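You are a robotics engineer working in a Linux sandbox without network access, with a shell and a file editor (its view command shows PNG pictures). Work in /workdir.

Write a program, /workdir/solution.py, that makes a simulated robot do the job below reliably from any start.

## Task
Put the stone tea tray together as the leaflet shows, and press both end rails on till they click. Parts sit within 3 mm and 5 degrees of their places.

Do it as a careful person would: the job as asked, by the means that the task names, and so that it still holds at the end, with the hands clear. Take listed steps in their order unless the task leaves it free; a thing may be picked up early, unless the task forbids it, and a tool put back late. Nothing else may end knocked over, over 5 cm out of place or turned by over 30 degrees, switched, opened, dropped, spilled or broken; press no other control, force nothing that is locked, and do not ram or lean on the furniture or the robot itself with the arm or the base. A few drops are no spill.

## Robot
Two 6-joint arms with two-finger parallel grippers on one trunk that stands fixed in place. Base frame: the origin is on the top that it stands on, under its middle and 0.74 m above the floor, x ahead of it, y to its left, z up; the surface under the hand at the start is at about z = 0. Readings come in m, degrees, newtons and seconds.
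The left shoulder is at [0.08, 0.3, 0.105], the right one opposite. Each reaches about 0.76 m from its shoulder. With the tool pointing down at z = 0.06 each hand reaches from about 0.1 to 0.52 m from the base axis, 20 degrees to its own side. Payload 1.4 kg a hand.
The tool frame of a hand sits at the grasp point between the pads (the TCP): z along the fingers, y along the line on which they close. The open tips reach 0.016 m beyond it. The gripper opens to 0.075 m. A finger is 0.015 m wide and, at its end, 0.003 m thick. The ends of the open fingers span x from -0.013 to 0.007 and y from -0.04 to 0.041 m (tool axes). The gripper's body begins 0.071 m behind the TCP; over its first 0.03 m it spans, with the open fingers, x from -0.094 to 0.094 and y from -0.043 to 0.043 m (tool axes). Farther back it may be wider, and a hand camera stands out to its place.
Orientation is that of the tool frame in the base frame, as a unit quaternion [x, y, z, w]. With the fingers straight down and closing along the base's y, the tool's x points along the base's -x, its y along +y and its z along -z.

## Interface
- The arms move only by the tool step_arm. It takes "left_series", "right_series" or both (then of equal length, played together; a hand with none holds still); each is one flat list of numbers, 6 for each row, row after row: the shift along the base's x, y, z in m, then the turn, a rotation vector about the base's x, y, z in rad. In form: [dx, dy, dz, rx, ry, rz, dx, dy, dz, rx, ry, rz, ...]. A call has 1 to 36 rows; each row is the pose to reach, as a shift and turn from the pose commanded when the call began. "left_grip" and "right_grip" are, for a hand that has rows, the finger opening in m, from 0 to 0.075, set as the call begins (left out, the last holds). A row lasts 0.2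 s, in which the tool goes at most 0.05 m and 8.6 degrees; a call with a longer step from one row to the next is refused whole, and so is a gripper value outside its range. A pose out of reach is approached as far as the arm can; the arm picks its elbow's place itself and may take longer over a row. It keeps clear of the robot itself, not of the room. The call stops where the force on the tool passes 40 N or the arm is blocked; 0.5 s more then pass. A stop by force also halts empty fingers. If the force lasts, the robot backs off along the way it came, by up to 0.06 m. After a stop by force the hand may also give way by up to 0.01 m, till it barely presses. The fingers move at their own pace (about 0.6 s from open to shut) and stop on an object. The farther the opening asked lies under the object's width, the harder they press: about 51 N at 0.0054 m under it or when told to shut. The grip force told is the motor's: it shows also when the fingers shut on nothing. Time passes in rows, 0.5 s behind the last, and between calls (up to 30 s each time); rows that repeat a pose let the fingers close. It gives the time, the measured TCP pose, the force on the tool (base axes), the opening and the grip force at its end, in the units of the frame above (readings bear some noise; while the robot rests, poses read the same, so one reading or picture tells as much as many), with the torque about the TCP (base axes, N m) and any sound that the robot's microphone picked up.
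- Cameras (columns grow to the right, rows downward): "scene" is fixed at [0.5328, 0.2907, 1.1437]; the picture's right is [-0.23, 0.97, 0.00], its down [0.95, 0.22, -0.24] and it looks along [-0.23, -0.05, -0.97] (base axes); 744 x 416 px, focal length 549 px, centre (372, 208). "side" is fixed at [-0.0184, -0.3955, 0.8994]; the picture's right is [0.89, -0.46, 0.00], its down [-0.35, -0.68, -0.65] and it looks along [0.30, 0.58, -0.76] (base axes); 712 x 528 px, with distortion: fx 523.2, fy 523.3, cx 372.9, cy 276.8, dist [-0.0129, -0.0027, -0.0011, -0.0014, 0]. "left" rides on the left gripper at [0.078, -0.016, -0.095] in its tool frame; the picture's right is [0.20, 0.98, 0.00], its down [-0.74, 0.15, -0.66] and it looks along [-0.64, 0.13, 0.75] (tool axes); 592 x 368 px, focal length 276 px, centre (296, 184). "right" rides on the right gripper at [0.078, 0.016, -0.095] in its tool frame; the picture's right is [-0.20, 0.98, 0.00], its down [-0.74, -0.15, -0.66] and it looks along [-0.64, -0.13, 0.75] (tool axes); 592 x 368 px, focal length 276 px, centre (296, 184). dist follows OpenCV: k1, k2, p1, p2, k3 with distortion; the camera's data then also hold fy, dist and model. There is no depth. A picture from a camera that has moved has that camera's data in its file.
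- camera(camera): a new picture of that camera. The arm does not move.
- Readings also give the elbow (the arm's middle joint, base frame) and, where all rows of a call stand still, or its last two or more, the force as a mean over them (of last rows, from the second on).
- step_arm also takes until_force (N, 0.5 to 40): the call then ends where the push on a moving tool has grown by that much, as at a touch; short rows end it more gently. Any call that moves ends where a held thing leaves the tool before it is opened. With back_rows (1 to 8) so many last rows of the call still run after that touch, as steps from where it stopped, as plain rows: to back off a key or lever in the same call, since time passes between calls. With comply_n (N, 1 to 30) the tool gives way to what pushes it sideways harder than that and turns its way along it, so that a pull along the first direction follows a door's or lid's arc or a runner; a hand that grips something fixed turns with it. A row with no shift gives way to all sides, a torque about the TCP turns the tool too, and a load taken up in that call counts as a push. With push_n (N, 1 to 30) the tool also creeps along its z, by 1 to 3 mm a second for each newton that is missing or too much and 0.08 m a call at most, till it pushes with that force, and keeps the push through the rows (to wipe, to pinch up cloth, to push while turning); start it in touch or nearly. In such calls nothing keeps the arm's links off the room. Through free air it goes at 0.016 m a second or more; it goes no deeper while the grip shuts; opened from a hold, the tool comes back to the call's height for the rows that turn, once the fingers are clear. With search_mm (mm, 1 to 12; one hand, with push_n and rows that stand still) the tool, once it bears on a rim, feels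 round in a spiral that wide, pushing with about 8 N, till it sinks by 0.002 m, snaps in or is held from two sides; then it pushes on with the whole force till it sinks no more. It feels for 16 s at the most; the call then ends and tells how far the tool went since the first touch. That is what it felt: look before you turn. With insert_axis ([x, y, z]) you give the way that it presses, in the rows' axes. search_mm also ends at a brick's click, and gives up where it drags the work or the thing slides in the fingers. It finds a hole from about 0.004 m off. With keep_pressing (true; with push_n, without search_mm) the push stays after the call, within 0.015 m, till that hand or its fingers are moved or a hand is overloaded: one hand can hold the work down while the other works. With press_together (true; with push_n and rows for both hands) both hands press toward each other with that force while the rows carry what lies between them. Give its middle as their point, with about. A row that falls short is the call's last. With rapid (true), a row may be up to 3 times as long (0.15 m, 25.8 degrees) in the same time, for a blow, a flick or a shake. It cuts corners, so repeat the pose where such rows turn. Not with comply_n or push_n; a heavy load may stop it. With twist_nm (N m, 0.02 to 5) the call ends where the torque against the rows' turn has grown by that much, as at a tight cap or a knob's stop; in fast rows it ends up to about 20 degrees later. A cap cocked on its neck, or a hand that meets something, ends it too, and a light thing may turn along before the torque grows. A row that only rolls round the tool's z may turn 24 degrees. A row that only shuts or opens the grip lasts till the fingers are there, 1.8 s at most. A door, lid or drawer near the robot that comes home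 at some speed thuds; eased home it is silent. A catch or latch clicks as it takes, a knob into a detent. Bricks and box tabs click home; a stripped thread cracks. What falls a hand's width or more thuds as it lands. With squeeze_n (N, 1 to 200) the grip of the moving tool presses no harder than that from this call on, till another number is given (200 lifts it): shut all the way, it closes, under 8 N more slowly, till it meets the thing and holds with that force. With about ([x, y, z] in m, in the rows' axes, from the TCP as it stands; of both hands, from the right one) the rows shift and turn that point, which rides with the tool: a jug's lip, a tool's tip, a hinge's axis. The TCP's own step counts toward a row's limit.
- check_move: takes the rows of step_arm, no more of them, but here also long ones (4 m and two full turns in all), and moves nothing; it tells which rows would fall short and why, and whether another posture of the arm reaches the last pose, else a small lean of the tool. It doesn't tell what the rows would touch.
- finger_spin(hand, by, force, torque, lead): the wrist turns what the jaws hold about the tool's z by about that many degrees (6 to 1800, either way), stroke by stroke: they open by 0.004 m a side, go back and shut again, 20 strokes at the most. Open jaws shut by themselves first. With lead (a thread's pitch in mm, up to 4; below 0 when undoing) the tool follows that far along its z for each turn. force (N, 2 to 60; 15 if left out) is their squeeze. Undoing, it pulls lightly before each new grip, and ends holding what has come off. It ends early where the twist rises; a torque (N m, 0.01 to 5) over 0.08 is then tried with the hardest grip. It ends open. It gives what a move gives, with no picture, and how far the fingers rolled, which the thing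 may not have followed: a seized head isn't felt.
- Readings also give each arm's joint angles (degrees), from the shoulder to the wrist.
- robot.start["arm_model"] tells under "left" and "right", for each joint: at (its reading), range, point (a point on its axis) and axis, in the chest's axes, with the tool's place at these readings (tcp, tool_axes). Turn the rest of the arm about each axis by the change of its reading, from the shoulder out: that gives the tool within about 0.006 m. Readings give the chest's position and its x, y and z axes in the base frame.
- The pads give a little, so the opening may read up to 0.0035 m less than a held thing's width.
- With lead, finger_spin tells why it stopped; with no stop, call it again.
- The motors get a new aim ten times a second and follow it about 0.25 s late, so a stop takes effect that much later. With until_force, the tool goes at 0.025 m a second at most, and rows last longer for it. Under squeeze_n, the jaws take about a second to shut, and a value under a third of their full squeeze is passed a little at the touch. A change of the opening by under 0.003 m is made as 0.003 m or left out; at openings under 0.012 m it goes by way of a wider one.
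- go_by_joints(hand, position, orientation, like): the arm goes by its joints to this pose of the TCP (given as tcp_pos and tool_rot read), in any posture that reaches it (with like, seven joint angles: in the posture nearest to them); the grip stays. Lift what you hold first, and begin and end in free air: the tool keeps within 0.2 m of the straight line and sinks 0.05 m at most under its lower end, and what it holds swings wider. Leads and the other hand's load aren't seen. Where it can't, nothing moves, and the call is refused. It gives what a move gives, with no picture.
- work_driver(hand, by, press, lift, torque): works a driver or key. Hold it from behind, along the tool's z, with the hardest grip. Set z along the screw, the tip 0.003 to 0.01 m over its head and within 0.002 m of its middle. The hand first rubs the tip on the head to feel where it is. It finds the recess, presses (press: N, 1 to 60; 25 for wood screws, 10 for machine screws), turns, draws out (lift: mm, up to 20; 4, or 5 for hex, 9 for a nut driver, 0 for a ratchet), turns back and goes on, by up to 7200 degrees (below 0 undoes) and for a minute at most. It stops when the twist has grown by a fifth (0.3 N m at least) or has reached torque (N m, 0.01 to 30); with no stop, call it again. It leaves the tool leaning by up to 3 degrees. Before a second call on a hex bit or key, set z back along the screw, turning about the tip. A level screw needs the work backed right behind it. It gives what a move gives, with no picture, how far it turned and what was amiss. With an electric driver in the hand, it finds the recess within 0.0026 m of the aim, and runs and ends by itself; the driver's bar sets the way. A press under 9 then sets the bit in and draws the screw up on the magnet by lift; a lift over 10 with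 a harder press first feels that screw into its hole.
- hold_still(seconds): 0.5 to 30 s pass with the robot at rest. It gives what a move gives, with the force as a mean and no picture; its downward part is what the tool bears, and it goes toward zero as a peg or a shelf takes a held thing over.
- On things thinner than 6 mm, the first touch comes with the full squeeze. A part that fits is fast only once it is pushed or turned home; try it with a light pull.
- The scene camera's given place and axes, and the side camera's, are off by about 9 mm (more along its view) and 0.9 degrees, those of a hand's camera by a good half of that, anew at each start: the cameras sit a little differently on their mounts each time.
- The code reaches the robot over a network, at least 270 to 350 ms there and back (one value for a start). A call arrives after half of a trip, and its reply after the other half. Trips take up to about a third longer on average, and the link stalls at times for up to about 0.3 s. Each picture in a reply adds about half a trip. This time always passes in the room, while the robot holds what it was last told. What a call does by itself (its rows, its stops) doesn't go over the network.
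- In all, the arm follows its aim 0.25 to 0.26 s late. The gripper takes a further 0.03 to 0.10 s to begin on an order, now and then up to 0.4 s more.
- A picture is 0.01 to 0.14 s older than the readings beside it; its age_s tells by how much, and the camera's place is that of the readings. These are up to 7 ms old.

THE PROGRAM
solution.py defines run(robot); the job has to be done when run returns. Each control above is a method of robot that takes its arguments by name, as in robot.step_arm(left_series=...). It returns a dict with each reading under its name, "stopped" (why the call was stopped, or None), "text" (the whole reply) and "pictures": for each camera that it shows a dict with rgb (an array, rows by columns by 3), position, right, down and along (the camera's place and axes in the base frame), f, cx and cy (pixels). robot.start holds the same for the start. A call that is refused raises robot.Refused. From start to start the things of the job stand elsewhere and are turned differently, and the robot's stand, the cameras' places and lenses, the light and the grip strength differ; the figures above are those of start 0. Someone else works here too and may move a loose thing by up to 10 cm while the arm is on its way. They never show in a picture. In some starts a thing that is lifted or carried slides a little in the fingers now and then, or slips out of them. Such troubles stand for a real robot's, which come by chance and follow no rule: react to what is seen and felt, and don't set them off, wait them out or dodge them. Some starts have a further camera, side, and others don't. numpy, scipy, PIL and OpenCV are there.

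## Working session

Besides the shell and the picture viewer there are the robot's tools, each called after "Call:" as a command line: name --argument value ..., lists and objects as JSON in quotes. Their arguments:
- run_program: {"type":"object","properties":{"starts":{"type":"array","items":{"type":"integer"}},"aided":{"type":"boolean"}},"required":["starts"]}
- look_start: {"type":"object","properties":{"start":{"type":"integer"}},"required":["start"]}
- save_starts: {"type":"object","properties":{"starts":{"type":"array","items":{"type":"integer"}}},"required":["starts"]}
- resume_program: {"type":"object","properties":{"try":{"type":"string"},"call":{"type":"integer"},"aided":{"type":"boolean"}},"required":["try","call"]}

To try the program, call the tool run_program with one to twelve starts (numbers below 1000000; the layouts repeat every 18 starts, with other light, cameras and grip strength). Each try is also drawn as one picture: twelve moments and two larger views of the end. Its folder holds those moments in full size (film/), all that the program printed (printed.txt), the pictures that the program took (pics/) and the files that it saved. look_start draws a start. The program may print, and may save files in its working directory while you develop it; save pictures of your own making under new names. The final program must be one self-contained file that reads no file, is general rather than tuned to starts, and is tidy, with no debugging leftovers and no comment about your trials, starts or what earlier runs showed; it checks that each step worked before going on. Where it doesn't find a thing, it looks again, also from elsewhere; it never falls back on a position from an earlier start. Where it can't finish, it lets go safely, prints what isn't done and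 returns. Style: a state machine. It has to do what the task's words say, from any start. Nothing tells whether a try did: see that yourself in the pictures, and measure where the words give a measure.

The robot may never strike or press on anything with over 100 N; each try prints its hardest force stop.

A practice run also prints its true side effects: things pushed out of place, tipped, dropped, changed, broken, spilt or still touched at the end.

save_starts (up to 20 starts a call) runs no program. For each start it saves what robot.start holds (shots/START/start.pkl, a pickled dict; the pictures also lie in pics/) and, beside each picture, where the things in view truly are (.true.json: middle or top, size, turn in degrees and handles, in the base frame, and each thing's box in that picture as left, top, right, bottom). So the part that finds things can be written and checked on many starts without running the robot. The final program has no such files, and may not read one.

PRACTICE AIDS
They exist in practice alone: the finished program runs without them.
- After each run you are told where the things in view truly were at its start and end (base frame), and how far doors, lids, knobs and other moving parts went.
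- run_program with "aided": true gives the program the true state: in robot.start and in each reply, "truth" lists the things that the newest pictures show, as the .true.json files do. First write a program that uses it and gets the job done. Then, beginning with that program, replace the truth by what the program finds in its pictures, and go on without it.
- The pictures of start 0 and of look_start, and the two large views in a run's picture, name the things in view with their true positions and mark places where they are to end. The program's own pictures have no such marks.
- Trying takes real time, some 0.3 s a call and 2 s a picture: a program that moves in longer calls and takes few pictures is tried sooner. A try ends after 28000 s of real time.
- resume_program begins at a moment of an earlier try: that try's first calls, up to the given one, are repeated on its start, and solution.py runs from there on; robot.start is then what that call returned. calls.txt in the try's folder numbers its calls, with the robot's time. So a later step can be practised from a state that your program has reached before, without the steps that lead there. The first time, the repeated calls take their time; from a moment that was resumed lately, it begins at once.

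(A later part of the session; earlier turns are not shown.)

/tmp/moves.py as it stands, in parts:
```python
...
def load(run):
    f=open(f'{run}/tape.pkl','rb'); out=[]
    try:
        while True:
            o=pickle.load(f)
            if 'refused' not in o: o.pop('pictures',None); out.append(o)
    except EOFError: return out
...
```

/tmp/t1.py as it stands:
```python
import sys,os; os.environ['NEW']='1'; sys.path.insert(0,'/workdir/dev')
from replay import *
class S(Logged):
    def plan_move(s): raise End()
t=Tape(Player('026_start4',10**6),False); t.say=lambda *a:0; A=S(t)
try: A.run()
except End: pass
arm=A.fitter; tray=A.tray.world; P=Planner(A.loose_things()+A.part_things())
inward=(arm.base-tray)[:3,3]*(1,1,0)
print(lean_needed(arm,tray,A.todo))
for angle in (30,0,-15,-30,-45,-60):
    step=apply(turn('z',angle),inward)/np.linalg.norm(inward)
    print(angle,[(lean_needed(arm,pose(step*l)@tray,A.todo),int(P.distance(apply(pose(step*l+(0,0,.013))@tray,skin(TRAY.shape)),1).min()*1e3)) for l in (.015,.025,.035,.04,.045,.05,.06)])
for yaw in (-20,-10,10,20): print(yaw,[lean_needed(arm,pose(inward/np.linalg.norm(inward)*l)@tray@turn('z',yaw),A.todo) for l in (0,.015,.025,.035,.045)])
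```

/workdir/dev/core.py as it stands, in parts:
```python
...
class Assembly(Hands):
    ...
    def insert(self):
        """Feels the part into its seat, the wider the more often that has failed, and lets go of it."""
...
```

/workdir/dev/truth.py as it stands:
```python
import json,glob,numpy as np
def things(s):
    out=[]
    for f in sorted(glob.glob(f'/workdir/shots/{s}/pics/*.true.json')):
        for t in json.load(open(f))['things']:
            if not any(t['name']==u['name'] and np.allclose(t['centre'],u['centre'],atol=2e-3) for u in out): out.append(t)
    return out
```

```bash
cd /workdir; sed -n 318,372p src/h_job*; cat runs/047_start202/printed.txt | tail -30; ls runs/047_start202; ls dev; cat dev/build.sh
```

```text
            if view and kind is TRAY:
                self.find_tray(view)
                if self.tray_known:
                    return self.carry if self.holder else self.choose
            elif view:
                for thing in self.find_loose(Overview(view)):
                    if thing.kind is kind and not self.is_refuted(thing.pose):
                        return self.turn_to(Sighting(kind, thing.pose))
        self.refuted, self.lost = [], self.tray.world if self.tray_known else None
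        raise Setback(f"the {kind.name} is not in sight")

    def examine(self):
        """Looks at the part from close by: where exactly it lies, and on which side."""
        kind, seen_at = self.kind, self.part.world
        view = self.view_of(kind.shape, seen_at)
        if view and not self.over_tray(seen_at):
            if self.see_part(view, (STILL, NUDGED), enough=0.85 if len(POSTURES[kind]) > 1 else 0.78, good=0.85):
                self.see_neighbours(view, self.part.world, 0.06)
                return self.plan_move
        if self.study(kind, kind.shape, seen_at, 0.12, view):
            return self.take_up
        self.refuted.append(seen_at)
        raise Setback(f"no {kind.name} is found where one was seen")

    def take_up(self):
        """Goes on with a stray part, which may have fallen right into its seat."""
        end = 180 * (self.seat[:3, 0] @ self.part.world[:3, 0] < 0)
        self.set_plan(Plan(0, self.fitter, None, None, self.seat @ turn("z", end)), False)
        return self.inspect if self.kind.upright is None and self.near_seat(4 * MM, 4 * MM) else self.plan_move

    # ---- getting hold of a part

    def plan_move(self):
        """Chooses the arm and the grasp, and a spot on the way if the part has to change hands."""
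        kind, fitter, planner, source = self.kind, self.fitter, self.planner(), self.part.world
        pull = self.plan_pull()
        if pull and pull.cost < np.inf:
            self.plan = pull
            return self.draw_tray
        if kind.upright is not None:
            return self.plan_righting
        offers = {arm: planner.picks(arm, kind, source) for arm in self.arms}
        plans = [planner.transfer(arm, kind, offers[arm], self.seat, self.headroom, 1) for arm in self.arms]
        plans = [plan._replace(cost=plan.cost + 8 * (plan.arm is not fitter)) for plan in plans]
        plan, relayed = min(plans, key=lambda plan: plan.cost), False
        if plan.cost > (1e3 if kind is RAIL or self.over_tray(source) else 6):
            if not any(offers.values()) and kind.grip.spare:
                offers = {arm: planner.picks(arm, kind, source, kind.grip.spare) for arm in self.arms}
            relay = planner.relay(offers, kind, fitter, self.seat, self.headroom)
            if relay.cost + 5 < plan.cost:
                plan, relayed = relay, True
        if plan.cost == np.inf:
            return self.put_off
        self.set_plan(plan, relayed)
        return self.approach
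Setback: the drip pan lies 3 mm off its seat.
Setback: the end rail had to be moved to make room for the fingers.
Setback: the end rail had to be moved to make room for the fingers.
Setback: the end rail had to be moved to make room for the fingers.
Setback: the end rail had to be moved to make room for the fingers.
Setback: the end rail had to be moved to make room for the fingers.
Setback: the end rail had to be moved to make room for the fingers.
Setback: the end rail had to be moved to make room for the fingers.
Setback: the end rail had to be moved to make room for the fingers.
Setback: the end rail had to be moved to make room for the fingers.
Setback: neither hand has room to take the end rail.
Setback: neither hand has room to take the end rail.
Setback: neither hand has room to take the end rail.
Not done: end rail
calls.txt
film
film.png
pics
printed.txt
solution.py
an1.py
build.sh
cal14.py
core.py
dbg.py
ev
fit1.py
fit2.py
fit3.py
fit4.py
fit5.py
geo1.py
getx.py
held.py
ins.py
kin_check.py
leaf.py
masks.py
mont.py
rect.py
replay.py
res.py
sb
show
st.py
stall
stuck.py
t1.py
t2.py
t3.py
t4.py
t5.py
t6.py
t7.py
t9.py
tp.py
tri.py
truth.py
vis0.py
x1.py
x2.py
xcal.py
xlib.py
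zoom.py
#!/bin/bash
cd /workdir; cat src/*.py | sed 's/^\(        \)return Match(rows, vectors.T/\1self.detail = (chosen, pixels, normals, found, miss, agrees, J); return Match(rows, vectors.T/' > dev/core.py
if [ "$1" = final ]; then cat src/*.py > solution.py; elif [ -n "$1" ]; then cat dev/core.py "$@" > solution.py; fi
```

```bash
cd /workdir; cat src/b_shapes*; cat src/g_senses*
```

```text
# ---------------------------------------------------------------- shapes

Edge = namedtuple("Edge", "start end inward on_top contrast")
UP = np.array([0.0, 0, 1])
RED, BLUE, YELLOW = np.array([1.0, 0, 0]), np.array([0.0, 0, 1]), np.array([0.0, 1, -1])
SIGNS = (1, -1)


class Shape:
    """Solid boxes and sampled edges of a thing, given in millimetres.

    The origin is the middle of the underside and x runs lengthwise. Each edge points inward
    to its own face; `contrast` tells whether that face has more (1) or less (-1) of the
    shape's colour than the table behind it, and a top face is lighter than the side below it.
    `vague` is how far the rounding of an edge may seem to shift it, and `pegs` are pale spots.
    """

    def __init__(self, boxes, edges, colour, vague=0.1, pegs=()):
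        self.boxes = np.sort(np.array(boxes, float), axis=1) * MM
        self.low, self.high = self.boxes[:, 0].min(0), self.boxes[:, 1].max(0)
        self.corners = np.array(list(itertools.product(*zip(self.low, self.high))))
        self.colour, self.vague, self.pegs = colour, vague * MM, np.reshape(pegs, (-1, 3)) * MM
        rows = []
        for number, edge in enumerate(edges):
            start, run = np.array(edge.start, float), np.subtract(edge.end, edge.start)
            length = np.linalg.norm(run)
            count = int(np.clip(length / 2.5, 1, 4 + length / 9))
            rows += [[*(start + run * (k + 1) / (count + 1)) * MM, *run / length, *edge.inward,
                      edge.on_top, edge.contrast, number] for k in range(count)]
        rows = np.array(rows).reshape(-1, 12)
        self.points, self.directions, self.inward = rows[:, :3], rows[:, 3:6], rows[:, 6:9]
        self.on_top, self.contrast, self.edge = rows[:, 9] > 0, rows[:, 10], rows[:, 11].astype(int)


def outline(x0, x1, y, z, contrast, on_top=True, hollow=False, corner=0):
    """The edges of a level rectangle: of a top face, of a hole in one, or of a foot."""
    sense = -1 if hollow else 1
    sides = [((x0 + corner, s * y, z), (x1 - corner, s * y, z), (0, -s * sense, 0)) for s in SIGNS]
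    ends = [((x, corner - y, z), (x, y - corner, z), (s * sense, 0, 0)) for x, s in ((x0, 1), (x1, -1))]
    return [Edge(a, b, inward if on_top else UP, on_top, contrast) for a, b, inward in sides + ends]


def bar_shape(length, width, height, bevel, colour, contrast, pegs=()):
    x, y = length / 2, width / 2
    edges = outline(-x, x, y - bevel, height, contrast) + outline(-x, x, y, 1, 0, on_top=False)
    return Shape([[(-x, -y, 0), (x, y, height)]], edges, colour, 0.15 + bevel / 3, pegs)


TOOTH_ENDS = [-95.5] + [notch + s * 7 for notch in range(-75, 76, 25) for s in (-1, 1)] + [95.5]
TEETH = list(zip(TOOTH_ENDS[::2], TOOTH_ENDS[1::2]))
NOTCHES = list(zip(TOOTH_ENDS[1::2], TOOTH_ENDS[2::2]))


def bearer_shape():
    boxes, edges = [[(-95.5, -6, 0), (95.5, 6, 11)]], outline(-95.5, 95.5, 6, 2.2, 0, on_top=False)
    for x0, x1 in TEETH:
        boxes.append([(x0, -6, 11), (x1, 6, 17.8)])
        edges += outline(x0, x1, 6, 17.8, 1)
    for x0, x1 in NOTCHES:
        edges += outline(x0, x1, 6, 11, 1)
    return Shape(boxes, edges, YELLOW)


def comb_shape():
    """A bearer on its side."""
    boxes = [[(-95.5, -1.5, 0), (95.5, 9.5, 12)]] + [[(x0, -9.5, 0), (x1, -1.5, 12)] for x0, x1 in TEETH]
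    corners = [(x, y) for x0, x1 in TEETH for x, y in ((x0, -1.5), (x0, -9), (x1, -9), (x1, -1.5))]
    corners = np.array([(x, y, 12) for x, y in corners + [(95.5, 9.5), (-95.5, 9.5), corners[0]]])
    edges = [Edge(a, b, np.cross(UP, np.sign(b - a)), True, 1) for a, b in zip(corners, corners[1:])]
    return Shape(boxes, edges + [Edge((-95.5, 9.5, 1), (95.5, 9.5, 1), UP, False, 0)], YELLOW, 0.2)


def pan_shape():
    boxes = [[(-118, -85, 0), (118, 85, 1.5)], [(-24.1, -3.3, 1.5), (24.1, 3.3, 18.9)]]
    boxes += [[(117 * s, -75, 0), (118.3 * s, 75, 18.7)] for s in SIGNS]
    boxes += [[(-108, 84 * s, 0), (108, 85 * s, 18.7)] for s in SIGNS]
    rim = [edge._replace(on_top=False) for edge in outline(-118.3, 118.3, 85, 18.7, 1, corner=14)]
    fin = outline(-24.1, 24.1, 3.3, 18.9, -1, corner=1) + outline(-24.5, 24.5, 3.8, 1.5, -1, on_top=False, corner=1)
    return Shape(boxes, rim + fin, BLUE, 0.3)


def tray_shape():
    boxes = [[(-135, -102, 0), (135, 102, 8)]]
    edges = outline(-135, 135, 102, 54, -1) + outline(-135, 135, 102, 2.3, -1, on_top=False)
    for s in SIGNS:
        boxes += [[(121 * s, -102, 0), (135 * s, 102, 54)], [(-135, 88 * s, 0), (135, 102 * s, 30)],
                  [(-135, 96 * s, 0), (135, 102 * s, 54)]]
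        edges.append(Edge((121 * s, -88, 54), (121 * s, 88, 54), (s, 0, 0), True, 0))
        for x0, x1 in ((-121, -76.5), (-63.5, 63.5), (76.5, 121)):
            boxes.append([(x0, 88 * s, 0), (x1, 102 * s, 54)])
            edges.append(Edge((x0, 88 * s, 54), (x1, 88 * s, 54), (0, s, 0), True, 0))
        for t in SIGNS:
            edges.append(Edge((135 * t, 102 * s, 2), (135 * t, 102 * s, 54), (-t, -s, 0), False, 0))
            edges.append(Edge((63.5 * t, 96 * s, 54), (76.5 * t, 96 * s, 54), (0, s, 0), True, 1))
            edges += [Edge((x * t, 88 * s, 54), (x * t, 96 * s, 54), (side * t, 0, 0), True, 1)
                      for x, side in ((63.5, -1), (76.5, 1))]
            for out in (turn("z", angle)[:3, 0] for angle in range(0, 360, 60)):
                rim = np.array([120 * t, 95 * s, 54]) + 3.4 * out
                edges.append(Edge(rim - np.cross(UP, out), rim + np.cross(UP, out), out, True, 1))
    return Shape(boxes, edges, RED)


FINGER_OUTER = np.array([(6.0, 3.1, 13.0), (6.2, 7.5, -12.0), (6.2, 23.0, -49.1), (3.0, 26.4, -56.6)])
FINGER_INNER = np.array([(-7.3, 0, 11.8), (-17.6, 0.05, 0.7), (-35.3, 1.3, -19.2)])
FINGER_SOLIDS = (np.vstack([FINGER_OUTER[:2], FINGER_INNER[:2], (6, 0, 16), (6, 3, 16), (-7, 0, 16), (6, 0, -12)]),
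                 np.vstack([FINGER_OUTER[1:], FINGER_INNER[1:], (6, 0, -12), (7, 0, -62), (7, 26, -62),
                            (-70, 1.5, -60)]))
PALM = np.array(list(itertools.product((-60, 7.5), (-66, 66), (-60, -85))))


def finger_shape(gap):
    edges = []
    for s in SIGNS:
        outer, inner = ((line + (0, gap / 2 / MM, 0)) * (1, s, 1) for line in (FINGER_OUTER, FINGER_INNER))
        edges += [Edge(a, b, (0, -s, 0), False, -1) for a, b in zip(outer, outer[1:])]
        if gap > 0.05:
            edges += [Edge(a, b, (0, s, 0), False, -1) for a, b in zip(inner, inner[1:])]
    return Shape([[(0, 0, 0), (0, 0, 0)]], edges, RED, 0)


@dataclass
class Grip:
    """How a part is taken: how far from its middle, how far above its underside, and its width there.
    The spare offsets do for carrying it, but not for putting it in."""
    offsets: tuple
    depth: float
    width: float
    spare: tuple = ()


@dataclass
class Stroke:
    """A stage of putting a part in. In so many rows it comes to `goal`: the heights of its leading
    and its trailing end above the seat, and its shift towards the leading end. Meanwhile it feels
    for its opening in waves along it, across it and about the leading end, given as (width, rows)."""
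    rows: int
    goal: tuple
    along: tuple = (0, 1)
    across: tuple = (0, 1)
    about: tuple = (0, 1)


@dataclass
class Fit:
    """How a part goes in: the tray guides it from `entry` above its seat, and it comes to rest
    at `rest` with `play` to each side."""
    entry: float
    rest: float
    play: float
    strokes: tuple


@dataclass(eq=False)
class Kind:
    """A sort of thing, the height at which it lies about, and its seats in the tray. A part that
    has fallen over is a kind of its own, with the pose of the `upright` part in its frame."""
    name: str
    shape: Shape
    wood: str = None
    rest: float = 0
    grip: Grip = None
    fit: Fit = None
    seats: list = ()
    upright: np.ndarray = None


def notches(*numbers):
    return [shift(0, (number - 4) * 25 * MM, 41 * MM) for number in numbers]


def crosswise(x, z):
    return [shift(s * x * MM, 0, z * MM) @ turn("z", 90) for s in SIGNS]


PAN_FIT = Fit(46 * MM, 0, 3 * MM, (Stroke(0, (48, 48, 0)), Stroke(7, (37, 37, 0), (1.5, 7), (1.5, 5))))
BEARER_FIT = Fit(24 * MM, 0, 0.5 * MM, (Stroke(0, (26, 30, -2.5)),
                                        Stroke(21, (21.5, 29, -2.5), across=(3.2, 7)),
                                        Stroke(14, (17, 28, -2.5), across=(4.5, 7)),
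                                        Stroke(3, (17, 26, 2)),
                                        Stroke(18, (13, 16, 1.5), about=(1.1, 7))))
SLAT_FIT = Fit(13 * MM, 0, 1 * MM, (Stroke(0, (15, 19, -4)),
                                    Stroke(3, (8, 18, -4)),
                                    Stroke(3, (8, 17, 3)),
                                    Stroke(4, (8, 9, 3)),
                                    Stroke(16, (0, 2, 0), across=(2, 7), about=(0.5, 11))))
RAIL_FIT = Fit(11 * MM, 1.5 * MM, 0.4 * MM, (Stroke(0, (11.5, 18, -1.3)),
                                             Stroke(64, (5, 18, -1.3), (4.2, 7), (3, 30)),
                                             Stroke(3, (4, 13, -0.5)),
                                             Stroke(32, (2, 3, 0), (0.9, 5), about=(1.2, 8))))
BEARER_GRIP = Grip((37.5 * MM,), 4 * MM, 12 * MM, (-37.5 * MM, 62.5 * MM, -62.5 * MM))
SLAT_GRIP = Grip((0,), 3.5 * MM, 13 * MM, (45 * MM, -45 * MM, 95 * MM, -95 * MM))
RAIL_GRIP = Grip((45 * MM, 70 * MM, -45 * MM, -70 * MM), 4 * MM, 30 * MM)
HAND = Kind("hand", Shape([[(-34, -22, -12), (11, 22, 20)], [(-55, -31, -35), (11, 31, -12)],
                           [(-75, -41, -60), (12, 41, -35)], [(-99, -50, -200), (20, 50, -60)],
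                           [(20, -41, -133), (111, 41, -80)]], [], RED))
BUMP = Kind("unseen obstacle", Shape([[(-10, -2, 0), (10, 2, 30)]], [], RED))
TRAY = Kind("stone tray", tray_shape())
LEAFLET = Kind("leaflet", Shape([[(0, -210, 0), (120, 210, 330)]], [], BLUE))
WALL = Kind("tray wall", Shape([[(-88, -7, 0), (88, 7, 54)]], [], RED),
            grip=Grip((0, 40 * MM, -40 * MM), 40 * MM, 14 * MM))
WALLS = [shift(y=s * 95 * MM) for s in SIGNS] + crosswise(128, 0)
BLOCK = Kind("rail block", bar_shape(110, 40, 14, 0, YELLOW, 1), "pale")
PAN = Kind("drip pan", pan_shape(), None, 0, Grip((0,), 6 * MM, 8 * MM), PAN_FIT, [shift(z=8.3 * MM)])
BEARER = Kind("bearer", bearer_shape(), "pale", 0, BEARER_GRIP, BEARER_FIT, crosswise(70, 30))
PALE_SLAT = Kind("pale slat", bar_shape(240, 13, 13, 0, YELLOW, 1), "pale", 0, SLAT_GRIP, SLAT_FIT,
                 notches(1, 3, 4, 5, 7))
DARK_SLAT = Kind("dark slat", bar_shape(240, 13, 13, 0.15, RED, -1), "dark", 0, SLAT_GRIP, SLAT_FIT, notches(2, 6))
RAIL = Kind("end rail", bar_shape(204, 30, 12, 0.35, RED, -1), "dark", 13 * MM, RAIL_GRIP, RAIL_FIT, crosswise(120, 54))
LEAFLET_STEPS = (PAN, BEARER, PALE_SLAT, DARK_SLAT, RAIL)


def fallen(kind, shape, roll):
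    """The postures of a part that has rolled on to its side or its back."""
    width, height = (shape.high - shape.low)[1:]
    upright = shift(z=height / 2) @ turn("x", roll) @ shift(z=-(width if roll == 90 else height) / 2)
    grip = Grip(kind.grip.offsets + kind.grip.spare, max(3 * MM, height - 12 * MM), width)
    lying = Kind(kind.name, shape, kind.wood, 0, grip, kind.fit, upright=upright)
    return [(lying, turn("z", end)) for end in range(0, 360, 2 * roll)]


def tipped(side):
    """A rail that leans on its pegs and one long edge."""
    return shift(0, side * 11 * MM) @ turn("x", -side * 42) @ shift(0, -side * 15 * MM)


POSTURES = {kind: [(kind, shift(z=kind.rest / 2))] for kind in LEAFLET_STEPS}
POSTURES[BEARER] += fallen(BEARER, comb_shape(), 90) + fallen(BEARER, bar_shape(191, 12, 19, 0, YELLOW, 1), 180)
POSTURES[RAIL] += [(RAIL, tipped(side)) for side in SIGNS]
POSTURES[RAIL] += fallen(RAIL, bar_shape(204, 12, 30, 0.35, RED, -1, [(95 * s, 13, 15) for s in SIGNS]), 90)
POSTURES[RAIL] += fallen(RAIL, bar_shape(204, 30, 12, 0.35, RED, -1, [(95 * s, 0, 20) for s in SIGNS]), 180)


# ---------------------------------------------------------------- what is known of the table

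Place = namedtuple("Place", "kind seat")
Fixed = namedtuple("Fixed", "world")
RIM = np.array(list(itertools.product(range(-50, 51, 25), (-95, 95), [54]))) * MM
FREE = np.inf
STILL = spread()
NUDGED = spread(12, 6, yaw=4)


def same_place(A, B):
    """Whether two poses of a bar are about the same, either way round."""
    return (np.abs((inverse(A) @ B)[1, [0, 3]]) < (0.15, 9 * MM)).all() and apart(A, B) < 0.04


class Senses:
    """What is known of the table, and how pictures add to it."""

    def __init__(self, robot):
        self.robot, self.filter = robot, Filter()
        self.arms = [Arm(robot, self.filter, hand) for hand in SIDE]
        scene = picture_pose(robot.start["pictures"]["scene"])
        self.overhead = Frame(self.filter, scene, spread(7, 7, 12, 0.9, 0.9, 0.9))
        self.tray, self.part = (Frame(self.filter, np.eye(4), STILL) for _ in range(2))
        self.kind = self.leaflet = None
        self.tray_known = False
        self.loose, self.seated, self.refuted, self.bumps, self.greys = [], [], [], [], defaultdict(list)

    @property
    def holder(self):
        return next((arm for arm in self.arms if self.part.parent is arm.tool), None)

    def tray_things(self):
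        things = [(self.tray.world @ seat, kind) for kind, seat in self.seated]
        return [(self.tray.world, TRAY), *things] if self.tray_known else []

    def loose_things(self):
        things = [(thing.pose, thing.kind) for thing in self.loose]
        return things + ([(self.leaflet.pose @ turn("y", LEAFLET_LEAN), LEAFLET)] if self.leaflet else [])

    def part_things(self):
        return [(self.part.world, self.kind)] if self.kind else []

    def hand_things(self):
        return [(self.holder.tool.world, HAND)] if self.holder else []

    def unseen_things(self):
        """The blocks that rails may hide, and whatever has stopped the fingers."""
        blocks = [(level(thing.pose), BLOCK) for thing in self.loose if thing.kind is RAIL]
        return blocks + [(T, BUMP) for T in self.bumps]

    def planner(self, with_part=False):
        things = self.loose_things() + self.tray_things() + self.unseen_things()
        return Planner(things + (self.part_things() + self.hand_things()) * with_part)

    def over_tray(self, T):
        return (np.abs((inverse(self.tray.world) @ T)[:2, 3]) < TRAY.shape.high[:2]).all()

    def missing(self, kind):
        """How many parts of a kind are neither seated nor being worked on."""
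        taken = [place.kind.name for place in self.seated] + [self.kind and self.kind.name]
        return len(kind.seats) - taken.count(kind.name)

    def adopt(self, frame, sighting):
        """Sets a frame to a sighting, tied to the camera that made it."""
        rest = spread(z=2, roll=3, pitch=0.7) if sighting.kind is RAIL else spread(z=0.5, roll=0.15, pitch=0.15)
        if sighting.camera is None:
            frame.reset(sighting.pose, rest + spread(4, 4, yaw=2))
            return
        frame.reset(sighting.pose, rest + spread(150, 150, yaw=20))
        x, y, z = (inverse(frame.world) @ sighting.camera.world)[:3, 3]
        rows = np.array([[1, 0, -x / z, 0, 0, 0], [0, 1, -y / z, 0, 0, 0], [0, 0, 0, 0, 0, 1]])
        self.filter.update(rows / [[5 * MM], [3.5 * MM], [1.5 * DEG]] @ frame.against(sighting.camera), np.zeros(3))

    def has_room(self, frame, T, shape):
        """Whether a thing can be at a pose: not sunk in the table, and not in the place of a seated part."""
        taken = any(same_place(T, seat) and abs(T[2, 3] - seat[2, 3]) < 6 * MM for seat, _ in self.tray_things()[1:])
        return apply(T, shape.corners)[:, 2].min() > -6 * MM and not (taken and frame is self.part)

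    def match(self, view, frame, shape, doubts, blockers, on_table, good):
        """Matches a shape in a view. Each doubt is a way in which the thing may have moved; it is
        tried while the match is not good, and the more freedom it gives, the more it has to explain."""
        J, predicted = frame.against(view.camera), inverse(view.camera.world) @ frame.world
        best = believed = None
        for doubt in doubts:
            if merit(best) < good:
                cov = J @ self.filter.cov @ J.T + covariance(doubt)
                match = Matcher(view, shape, predicted, cov, blockers, on_table).run()
                needed = max(0.45, merit(best)) + 0.03 * np.linalg.matrix_rank(covariance(doubt))
                convincing = merit(match) > needed and self.has_room(frame, view.camera.world @ match.pose, shape)
                if convincing or match and doubt is doubts[0]:
                    best, believed = match, doubt
        return best, believed

    def measure(self, view, frame, shape, doubts, blockers, on_table=True, enough=0.55, good=0.9, news=True):
        """Takes a match in, if it is good enough and a part's ends are where it says. A view that is no
        news counts only if it shows a move."""
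        match, believed = self.match(view, frame, shape, doubts, blockers, on_table, good)
        if merit(match) < enough or frame is self.part and match.ends is not None and match.ends < 0.25:
            return None
        if news or believed is not doubts[0]:
            frame.loosen(believed)
            self.filter.update(match.rows @ frame.against(view.camera), match.residual)
        return match

    def look(self, arm):
        """A picture from the hand; open fingers in it tell how the camera sits on the gripper."""
        view = arm.look()
        if arm.gap > 0.07:
            J = adjoint(inverse(arm.tool.world)) @ (arm.tool.jacobian() - arm.camera.jacobian())
            match = Matcher(view, finger_shape(arm.gap), inverse(arm.camera.local), J @ self.filter.cov @ J.T).run()
            if match and match.quality > 0.45 and self.filter.surprise(match.rows @ J / 2, match.residual / 2) < 16:
                self.filter.update(match.rows @ J / 2, match.residual / 2)
        return arm.hide_fingers(view)

    def hide_leaflet(self, view):
        """Masks the leaflet, whose drawings look like the parts."""
        if self.leaflet:
            face = list(itertools.product([0], np.linspace(-0.21, 0.21, 9), np.linspace(0.01, 0.33, 7)))
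            view.hide(apply(inverse(view.camera.world) @ self.leaflet.pose @ turn("y", LEAFLET_LEAN), face), 2)
        return view

    def look_from_above(self):
        view = View(self.robot.camera(camera="scene")["pictures"]["scene"], self.overhead)
        for arm in self.arms:
            arm.hide_from(view)
        return view

    def see_tray(self, view, doubts=(STILL, spread(4, 4, yaw=1.5), spread(35, 35, yaw=8))):
        blockers = self.tray_things()[1:] + self.part_things() + self.loose_things()[len(self.loose):]
        match = self.measure(view, self.tray, TRAY.shape, doubts, blockers, enough=0.5, good=0.85)
        if match:
            self.greys[view.camera] += list(view.colours_at(apply(self.tray.world, RIM)))
        return match

    def see_part(self, view, doubts, **limits):
        on_table = self.part.parent is None and not self.over_tray(self.part.world)
        return self.measure(view, self.part, self.kind.shape, doubts, self.tray_things(), on_table, **limits)

    def see_close(self, view):
        """Looks at a part that the fingers hide some of; it takes a clear match to believe in a move."""
        return (self.see_part(view, (STILL, spread(8, 3, yaw=2)), enough=0.66, good=0.8)
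                or self.see_part(view, [STILL], enough=0.38))

    def see_held(self, view, news):
        """Looks whether the part has slid or swivelled between the fingers."""
        pads = adjoint(pose(apply(inverse(self.part.local), (0, 0, 13 * MM))))
        slides = (STILL, pads * spread(1, 0, 1, 0, 0.5), pads * spread(3, 0, 3, 0, 3), pads * spread(8, 0, 4, 0, 10))
        return self.see_part(view, slides, enough=0.45, good=0.75, news=news)

    def falls_short(self, views):
        """Whether the top of a slat breaks off before one of its ends; it takes views till both are seen whole."""
        stretch, whole = np.arange(60, 115, 2) * MM, {}
        for view in views:
            for side in SIGNS:
                top = apply(self.part.world, [(side * x, 0, self.kind.shape.high[2]) for x in stretch])
                colours = np.log(view.colours_at(top) + 8)
                if len(colours) == len(top) and not whole.get(side):
                    whole[side] = np.linalg.norm(colours[3:] - colours[:-3], axis=1).max() < 0.9
            if sum(whole.values()) == len(SIGNS):
                break
        return not all(whole.values())

    def see_neighbours(self, view, T, distance):
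        """Puts right where the loose things near a pose lie."""
        for number, thing in enumerate(self.loose):
            if apart(thing.pose, T) < distance:
                predicted, cov = inverse(view.camera.world) @ thing.pose, covariance(spread(5, 3, 1, 0.5, 0.5, 1.5))
                match = Matcher(view, thing.kind.shape, predicted, cov, self.tray_things()).run()
                if merit(match) > 0.75 and match.ends:
                    self.loose[number] = Sighting(thing.kind, view.camera.world @ match.pose, thing.score)

    def keep(self, view, T):
        """Readies a view of the place round a pose for a later study, by fixing its camera where it is now."""
        self.see_tray(view)
        self.see_neighbours(view, T, 0.3)
        view.grey = np.median(self.greys[view.camera] or [view.grey], axis=0)
        view.camera = Fixed(view.camera.world)
        return view

    def is_refuted(self, T):
        return any(same_place(T, other) for other in self.refuted)

    def find_tray(self, view):
        for sighting in Overview(view).find([TRAY], 0.3, {TRAY: 1}):
            before = self.tray.world
            self.adopt(self.tray, sighting)
            if self.tray.world[:3, 0] @ before[:3, 0] < 0:
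                self.tray.move(turn("z", 180))
            self.tray_known = self.see_tray(view, [STILL]) is not None

    def find_loose(self, overview):
        """The things in an overview that are not known yet."""
        for T, kind in self.tray_things()[:1] + self.loose_things()[:len(self.loose)]:
            overview.claim(T, kind.shape.low, kind.shape.high, 3 * MM)
        wanted = {BLOCK: 2, **{kind: self.missing(kind) for kind in LEAFLET_STEPS}}
        counts = {kind: count and count + len(self.refuted) - sum(thing.kind is kind for thing in self.loose)
                  for kind, count in wanted.items()}
        groups = (([PAN], 0.5), ([BEARER, PALE_SLAT], 0.45), ([RAIL, DARK_SLAT], 0.35), ([BLOCK], 0.7))
        return [thing for kinds, limit in groups
                for thing in overview.find([kind for kind in kinds if counts[kind] > 0], limit, counts)]

    def survey(self):
        """Finds the tray and all that lies about in a picture of the scene camera."""
        view = self.look_from_above()
        if not (self.tray_known and self.see_tray(view)):
            self.tray_known = False
            self.find_tray(view)
        overview, self.loose = Overview(view), []
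        self.leaflet = overview.find_leaflet() or self.leaflet
        self.loose = self.find_loose(overview)
```

```bash
cd /workdir; cat src/e_arm*; ls shots | tr '\n' ' '; cat dev/tp.py | head -40
```

```text
# ---------------------------------------------------------------- moving an arm

class Arm:
    """Moves one arm along paths of joint angles, and takes its hand camera's pictures."""
    FRICTION = np.array([0.22, 0.6, 0.4, 0.2, 0.38, 0.2])
    SAG = np.array([0, 0.12, 0, 0, 0, 0])
    WIDE_OPEN = 0.075

    def __init__(self, robot, estimate, hand):
        self.robot, self.hand, self.base = robot, hand, arm_base(hand)
        self.reply = robot.start
        self.tool = Tool(estimate, hand, self.joints())
        self.camera = Frame(estimate, camera_mount(hand), spread(3, 3, 6, 0.35, 0.35, 0.35), self.tool)
        self.aim, self.aim_known, self.clicked = self.tool.q, False, False

    @property
    def gap(self):
        return self.reply[self.hand + "_finger_gap"]

    def joints(self):
        """The joint readings, with their rounding evened out by the reading of the TCP."""
        side, read = SIDE[self.hand], self.reply[self.hand + "_joint angles"]
        q = np.array([-side * read[0], read[1], read[3], read[4], side * (read[5] - 90), side * read[6]], float)
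        frames = links(self.base, q)
        J = np.cross(frames[range(6), :3, JOINT_AXES], frames[6, :3, 3] - frames[:6, :3, 3]).T * DEG
        miss = self.reply[self.hand + "_tcp_pos"] - frames[6, :3, 3]
        return q + np.linalg.solve(J.T @ J + np.eye(6) / 600 ** 2, J.T @ miss)

    def note(self, reply, path):
        """Takes in a reply, and works out from the commanded path where the backlash lies."""
        q, slack = self.tool.q, self.tool.slack
        self.reply = reply
        self.clicked |= any(sound in str(reply.get("heard")) for sound in ("click", "snap"))
        for aim in path:
            dragged = np.clip(q, aim + self.SAG - self.FRICTION, aim + self.SAG + self.FRICTION)
            q, slack = dragged, np.clip(slack + (dragged - q) / 0.14, -1, 1)
        reached = self.joints()
        self.tool.moved_to(reached, slack if np.abs(path[-1] - path[0]).max() > 3 else None)
        self.aim = path[-1]
        if reply["stopped"] or any("out of reach" in key for key in reply):
            self.aim, self.aim_known = reached, False

    def series(self, path):
        """The rows that lead through a path, counted from the commanded pose, also past half a turn."""
        start, rows = links(self.base, self.aim)[6], [np.zeros(6)]
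        for T in (links(self.base, q)[6] for q in path):
            short = log(T @ inverse(start))[3:]
            ways = short, short * (1 - 2 * np.pi / max(np.linalg.norm(short), 1e-9))
            rows.append([*(T - start)[:3, 3], *min(ways, key=lambda way: np.linalg.norm(way - rows[-1][3:]))])
        return {self.hand + "_series": np.ravel(rows[1:]).tolist()}

    def clears_itself(self, q):
        """Asks the robot whether the arm has room for a pose near its shoulder, and a little more."""
        if np.linalg.norm((links(self.base, q)[6] - self.base)[:2, 3]) > 0.21:
            return True
        path = np.linspace(self.aim, q + (0, -1, 1, 0, 0, 0), 9)[1:]
        return "body" not in self.robot.check_move(**self.series(path))["text"]

    def play(self, path, **options):
        """Commands one row for each set of joint angles; gives the reason of a stop, if any."""
        path = [q for a, b in zip([self.aim, *path], path) for q in steps(self.base, a, b, 0.044)]
        for first in range(0, len(path), 36):
            part = path[first:first + 36]
            reply = self.robot.step_arm(**self.series(part), **options)
            self.note(reply, [self.aim, *part])
            if reply["stopped"]:
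                return reply["stopped"]
        return None

    def follow(self, path, **options):
        stopped = self.play(path, **options)
        if stopped:
            raise Setback(f"the {self.hand} arm was stopped: {stopped}")

    def drag(self, start, goal):
        """The extra command that overcomes the friction of the joints that have to move."""
        return np.sign(goal - start) * self.FRICTION * (np.abs(goal - start) > 0.08)

    def landing(self, goal, drag):
        return [goal - self.SAG + share * drag for share in (1, 1, 0.5, 0)]

    def glide(self, goal, step=6 * MM, **options):
        """A short, exact move."""
        start = self.tool.q
        drag = self.drag(start, goal)
        goal = np.where(drag == 0, start, goal - self.tool.errors[2] * (np.sign(drag) - self.tool.slack))
        self.follow([*(steps(self.base, start, goal, step) - self.SAG + drag), *self.landing(goal, drag)], **options)

    def trace(self, goals):
        """Follows a fine path that turns often, making up for friction and backlash at each turn."""
        ways = np.diff([self.tool.q, *goals], axis=0).clip(-0.05, 0.05) / 0.05
        path = goals - self.SAG + ways * self.FRICTION - self.tool.errors[2] * (ways - self.tool.slack)
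        self.follow([*path, goals[-1] - self.SAG])

    def insist(self, goal):
        """A slow move against a resistance: the command leads by as much as the joints lag."""
        lead = np.zeros(6)
        for aim in [*steps(self.base, self.tool.q, goal, 8 * MM), *[goal] * 8]:
            command = (aim + lead).clip(JOINT_MIN, JOINT_MAX)
            self.follow([*steps(self.base, self.aim, command, 8 * MM), command])
            lead += 0.7 * (aim - self.tool.q)
            if stride(self.base, self.tool.q, goal, 6 * MM) < 1:
                return

    def press(self, forces):
        """Presses straight down, harder and harder, till a click is heard."""
        start, lead = self.tool.q, bracing(self.tool.frames)
        for force in forces:
            command = (start + force * lead + self.drag(start, start + lead)).clip(JOINT_MIN, JOINT_MAX)
            if self.clicked or self.play([*steps(self.base, self.aim, command, 6 * MM), command]):
                return

    def travel(self, corners, **options):
        """A long move through free air, by way of the given joint angles."""
        fine = densify([self.aim + self.SAG, *corners], 2.0)
        way = np.cumsum([0] + [stride(self.base, a, b, 0.03) + 1e-6 for a, b in zip(fine, fine[1:])])
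        count = int(way[-1]) + 4
        speed = np.minimum(np.minimum(np.arange(count) + 1, count - np.arange(count)), 3)
        marks = np.cumsum(speed) / speed.sum() * way[-1]
        path = np.column_stack([np.interp(marks, way, column) for column in fine.T]) - self.SAG
        self.follow([*path, *self.landing(fine[-1], self.drag(fine[max(-4, -len(fine))], fine[-1]))], **options)
        if not self.aim_known:
            self.fix_aim()

    def fix_aim(self):
        """Sets the commanded pose outright, since rows only count from it."""
        T = links(self.base, self.aim)[6]
        try:
            reply = self.robot.go_by_joints(hand=self.hand, position=T[:3, 3].tolist(),
                                            orientation=Rotation.from_matrix(T[:3, :3]).as_quat().tolist())
        except self.robot.Refused:
            return
        self.aim_known = True
        self.note(reply, [self.aim])

    def relax(self):
        """Takes away what the arm presses with."""
        self.follow([*steps(self.base, self.aim, self.tool.q - self.SAG, 0.012)])

    def opening(self, gap):
        return {self.hand + "_grip": float(min(gap, self.WIDE_OPEN))}

    def grip(self, gap):
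        self.play([self.aim], **self.opening(gap))

    def look(self):
        return View(self.robot.camera(camera=self.hand)["pictures"][self.hand], self.camera)

    def hide_fingers(self, view):
        to_camera = inverse(self.camera.local)
        view.hide(apply(to_camera, PALM * MM), 3)
        for solid, side in itertools.product(FINGER_SOLIDS, SIGNS):
            view.hide(apply(to_camera, (solid * MM + (0, self.gap / 2, 0)) * (1, side, 1)), 3)
        return view

    def hide_from(self, view):
        """Masks this arm in the picture of a fixed camera."""
        to_camera, cube = inverse(view.camera.world), np.array(list(itertools.product(SIGNS, repeat=3)))
        joints = [self.base[:3, 3] * (1, 1, 0), *self.tool.frames[1:5, :3, 3]]
        for a, b, radius in zip(joints, joints[1:], (0.03, 0.035, 0.045, 0.04)):
            view.hide(apply(to_camera, np.vstack([a + radius * cube, b + radius * cube])), 2)
        for box in (((-0.09, 0.015), (-0.065, 0.065), (-0.17, 0.016)), ((0, 0.11), (-0.035, 0.035), (-0.13, -0.08))):
            view.hide(apply(to_camera @ self.tool.world, list(itertools.product(*box))), 2)


def stride(base, start, goal, step):
    """How many rows of this length a move between two sets of joint angles takes."""
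    change = log(inverse(links(base, start)[6]) @ links(base, goal)[6])
    return max(np.linalg.norm(change[:3]), np.linalg.norm(change[3:]) * 0.31, np.abs(goal - start).max() * 0.004) / step


def steps(base, start, goal, step):
    return np.linspace(start, goal, 2 + int(stride(base, start, goal, step)))[1:]


def densify(corners, step):
    path = [corners[0]]
    for a, b in zip(corners, corners[1:]):
        path += list(np.linspace(a, b, 2 + int(np.abs(b - a).max() / step))[1:])
0 1 10 11 12 13 14 15 16 17 18 19 2 20 21 22 23 24 25 26 27 28 29 3 30 31 32 33 34 35 4 5 6 7 8 9 import pickle,cv2
def tape(run,pics=True):
    f=open(f'/workdir/runs/{run}/tape.pkl','rb')
    while True:
        try: o=pickle.load(f)
        except EOFError: return
        for p in o.get('pictures',{}).values():
            if pics: p['rgb']=cv2.imdecode(p['rgb'],1)
        yield o
```

View /workdir/runs/047_start202/film.png

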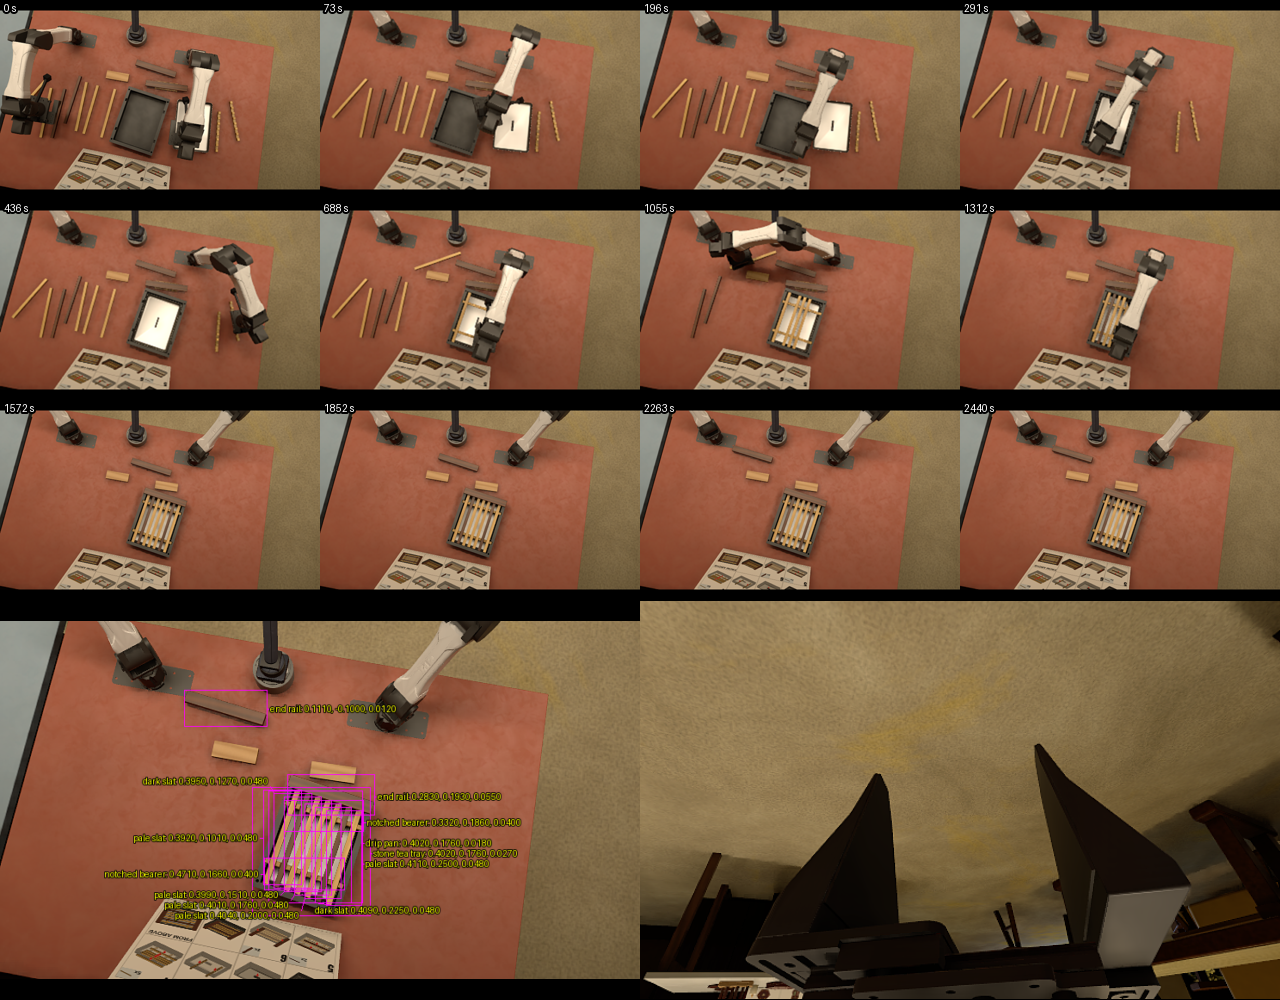

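```bash
cd /workdir; cat shots/4/*scene*.true.json 2>/dev/null | python3 -c "
import json,sys
d=json.load(sys.stdin)
for t in (d if isinstance(d,list) else d.get('things',d)): print(t)
" | cut -c1-220; ls shots/4 shots/4/*; cat dev/t9.py | head -40
```

```text
shots/4/start.pkl

shots/4:
pics
start.pkl

shots/4/pics:
000_left.json
000_left.png
000_left.true.json
000_right.json
000_right.png
000_right.true.json
000_scene.json
000_scene.png
000_scene.true.json
000_side.json
000_side.png
000_side.true.json
"""viewpoints and picks for each part in each layout, from the true places"""
import sys,pickle,time; sys.path.insert(0,'/workdir/dev')
from core import *
from truth import things
from t7 import tpose,KN,R
for s in map(int,sys.argv[1:]):
    r=R(); r.start=d=pickle.load(open(f'shots/{s}/start.pkl','rb')); r.camera=lambda camera:d; r.check_move=lambda **k:{'text':''}
    A=Hands(r); A.survey(); out=''
    for th in list(A.loose):
        if th.kind in (RAIL,BEARER,PAN):
            rest=[(t.pose,t.kind) for t in A.loose if t is not th]+A.loose_things()[len(A.loose):]+A.tray_things()
            P=Planner(rest); P2=Planner(rest+[(th.pose,th.kind)]); arm=A.fitter
            n=[len(P2.viewpoints(a,th.kind.shape,th.pose,.025)) for a in A.arms]; pk=[len(P.picks(a,th.kind,th.pose)) for a in A.arms]
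            out+=' | %s(%d,%d)%s v%s p%s'%(th.kind.name[:4],*(th.pose[:2,3]*1e3),arm.hand[0],n,pk)
    print(s,A.fitter.hand[0],out,flush=True)Traceback (most recent call last):
  File "<string>", line 3, in <module>
    d=json.load(sys.stdin)
    return loads(fp.read(),
        cls=cls, object_hook=object_hook,
        parse_float=parse_float, parse_int=parse_int,
        parse_constant=parse_constant, object_pairs_hook=object_pairs_hook, **kw)
    return _default_decoder.decode(s)
           ~~~~~~~~~~~~~~~~~~~~~~~^^^
    obj, end = self.raw_decode(s, idx=_w(s, 0).end())
               ~~~~~~~~~~~~~~~^^^^^^^^^^^^^^^^^^^^^^^
    raise JSONDecodeError("Expecting value", s, err.value) from None
json.decoder.JSONDecodeError: Expecting value: line 1 column 1 (char 0)
```

```bash
cd /workdir; cat dev/truth.py; cat dev/t7.py | head -30; python3 - <<'E'
import sys; sys.path.insert(0,'dev')
from truth import things
for t in things(4): print(t)
E
```

```text
import json,glob,numpy as np
def things(s):
    out=[]
    for f in sorted(glob.glob(f'/workdir/shots/{s}/pics/*.true.json')):
        for t in json.load(open(f))['things']:
            if not any(t['name']==u['name'] and np.allclose(t['centre'],u['centre'],atol=2e-3) for u in out): out.append(t)
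    return out
from t1 import *
from truth import things
class R: pass
KN={k.name:k for k in (PAN,PALE_SLAT,DARK_SLAT,RAIL,BLOCK,TRAY)}; KN.update({'notched bearer':BEARER,'stone tea tray':TRAY})
def tpose(t):
    k=KN[t['name']]; return shift(*t['centre'][:2],k.rest)@turn('z',t['yaw']+(90 if k in(BEARER,RAIL) else 0))
if __name__=='__main__':
  for s in map(int,sys.argv[1:]):
    r=R(); r.start=pickle.load(open(f'shots/{s}/start.pkl','rb')); F=Filter(); arms=[Arm(r,F,h) for h in SIDE]; T=things(s)
    loose=[(KN[t['name']],tpose(t)) for t in T if t['name'] in KN]; tray=[p for k,p in loose if k is TRAY][0]
    lf=([t for t in T if 'leaflet' in t['name']]+[dict(centre=[.67,-.2],yaw=-90)])[0]; L=shift(*lf['centre'][:2])@turn('z',lf['yaw']+90)
    if L[0,0]<0: L=L@turn('z',180)
    L=L@shift(-.0965)@turn('y',36); main=min(arms,key=lambda a:np.linalg.norm(a.base[:2,3]-tray[:2,3])); txt=''; placed=[]; t0=time.time()
    for k in LEAFLET_STEPS:
        txt+=' '+k.name[:4]+':'
        for seat in k.seats:
            c=[e for e in loose if e[0] is k]
            if not c: txt+=' none'; continue
            e=min(c,key=lambda e:np.linalg.norm(e[1][:2,3]-main.base[:2,3])); loose=[u for u in loose if u is not e]
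            P=Planner([(L,LEAFLET_BOX)]+[(p,u.shape.boxes) for u,p in loose+placed]); S=tray@seat
            pl=P.transfer(main,k,P.picks(main,k,e[1]),S,k.grip.entry+.01)
            ln=lambda pl:np.arccos(-pl.hold[2,2])/DEG
            txt+=' %.1f'%pl.cost
            if pl.cost>EASY:
                pl=P.relay(arms,k,e[1],main,S); txt+='>%s%.1f'%(pl.arm and pl.arm.hand[0],pl.cost)
            placed.append((k,S))
    print(s,'%.0fs'%(time.time()-t0),txt)
{'name': 'stone tea tray', 'centre': [0.408, 0.098, 0.027], 'size': [0.27, 0.204, 0.054], 'yaw': -8.0, 'tilt': 0, 'foot_top_z': [0.0, 0.055], 'box': [0, 0, 173, 225]}
{'name': 'drip pan', 'centre': [0.386, 0.345, 0.01], 'size': [0.236, 0.17, 0.02], 'yaw': 4.0, 'tilt': 0, 'foot_top_z': [0.0, 0.02], 'box': [242, 0, 563, 211]}
{'name': 'notched bearer', 'centre': [0.392, 0.468, 0.01], 'size': [0.012, 0.191, 0.019], 'yaw': -86.0, 'tilt': 0, 'foot_top_z': [0.0, 0.019], 'box': [438, 0, 592, 217]}
{'name': 'notched bearer', 'centre': [0.328, 0.538, 0.01], 'size': [0.012, 0.191, 0.019], 'yaw': 109.0, 'tilt': 0, 'foot_top_z': [0.0, 0.019], 'box': [568, 142, 592, 186]}
{'name': 'pale slat', 'centre': [0.397, -0.147, 0.007], 'size': [0.24, 0.013, 0.013], 'yaw': -4.0, 'tilt': 0, 'foot_top_z': [0.0, 0.013]}
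{'name': 'dark slat', 'centre': [0.366, -0.244, 0.007], 'size': [0.24, 0.013, 0.013], 'yaw': -5.0, 'tilt': 0, 'foot_top_z': [0.0, 0.013]}
{'name': 'pale slat', 'centre': [0.399, -0.061, 0.007], 'size': [0.24, 0.013, 0.013], 'yaw': -4.0, 'tilt': 0, 'foot_top_z': [0.0, 0.013]}
{'name': 'pale slat', 'centre': [0.397, -0.448, 0.007], 'size': [0.24, 0.013, 0.013], 'yaw': 152.0, 'tilt': 0, 'foot_top_z': [0.0, 0.013]}
{'name': 'pale slat', 'centre': [0.392, -0.195, 0.007], 'size': [0.24, 0.013, 0.013], 'yaw': 1.0, 'tilt': 0, 'foot_top_z': [0.0, 0.013]}
{'name': 'dark slat', 'centre': [0.443, -0.296, 0.007], 'size': [0.24, 0.013, 0.013], 'yaw': -1.0, 'tilt': 0, 'foot_top_z': [0.0, 0.013]}
{'name': 'pale slat', 'centre': [0.451, -0.354, 0.007], 'size': [0.24, 0.013, 0.013], 'yaw': 2.0, 'tilt': 0, 'foot_top_z': [0.0, 0.013]}
{'name': 'end rail', 'centre': [0.22, 0.189, 0.015], 'size': [0.03, 0.204, 0.023], 'yaw': 2.0, 'tilt': 0, 'foot_top_z': [0.003, 0.026]}
{'name': 'end rail', 'centre': [0.145, 0.123, 0.012], 'size': [0.03, 0.204, 0.023], 'yaw': 172.0, 'tilt': 0, 'foot_top_z': [0.0, 0.023]}
{'name': 'rail block', 'centre': [0.22, 0.189, 0.007], 'size': [0.11, 0.04, 0.014], 'yaw': -88.0, 'tilt': 0, 'foot_top_z': [0.0, 0.014]}
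{'name': 'rail block', 'centre': [0.215, -0.055, 0.007], 'size': [0.11, 0.04, 0.014], 'yaw': -90.0, 'tilt': 0, 'foot_top_z': [0.0, 0.014]}
{'name': 'tea tray leaflet', 'centre': [0.684, 0.065, 0.133], 'size': [0.42, 0.193, 0.265], 'yaw': -91.0, 'tilt': 0, 'foot_top_z': [0.0, 0.265], 'box': [0, 206, 241, 368]}
```

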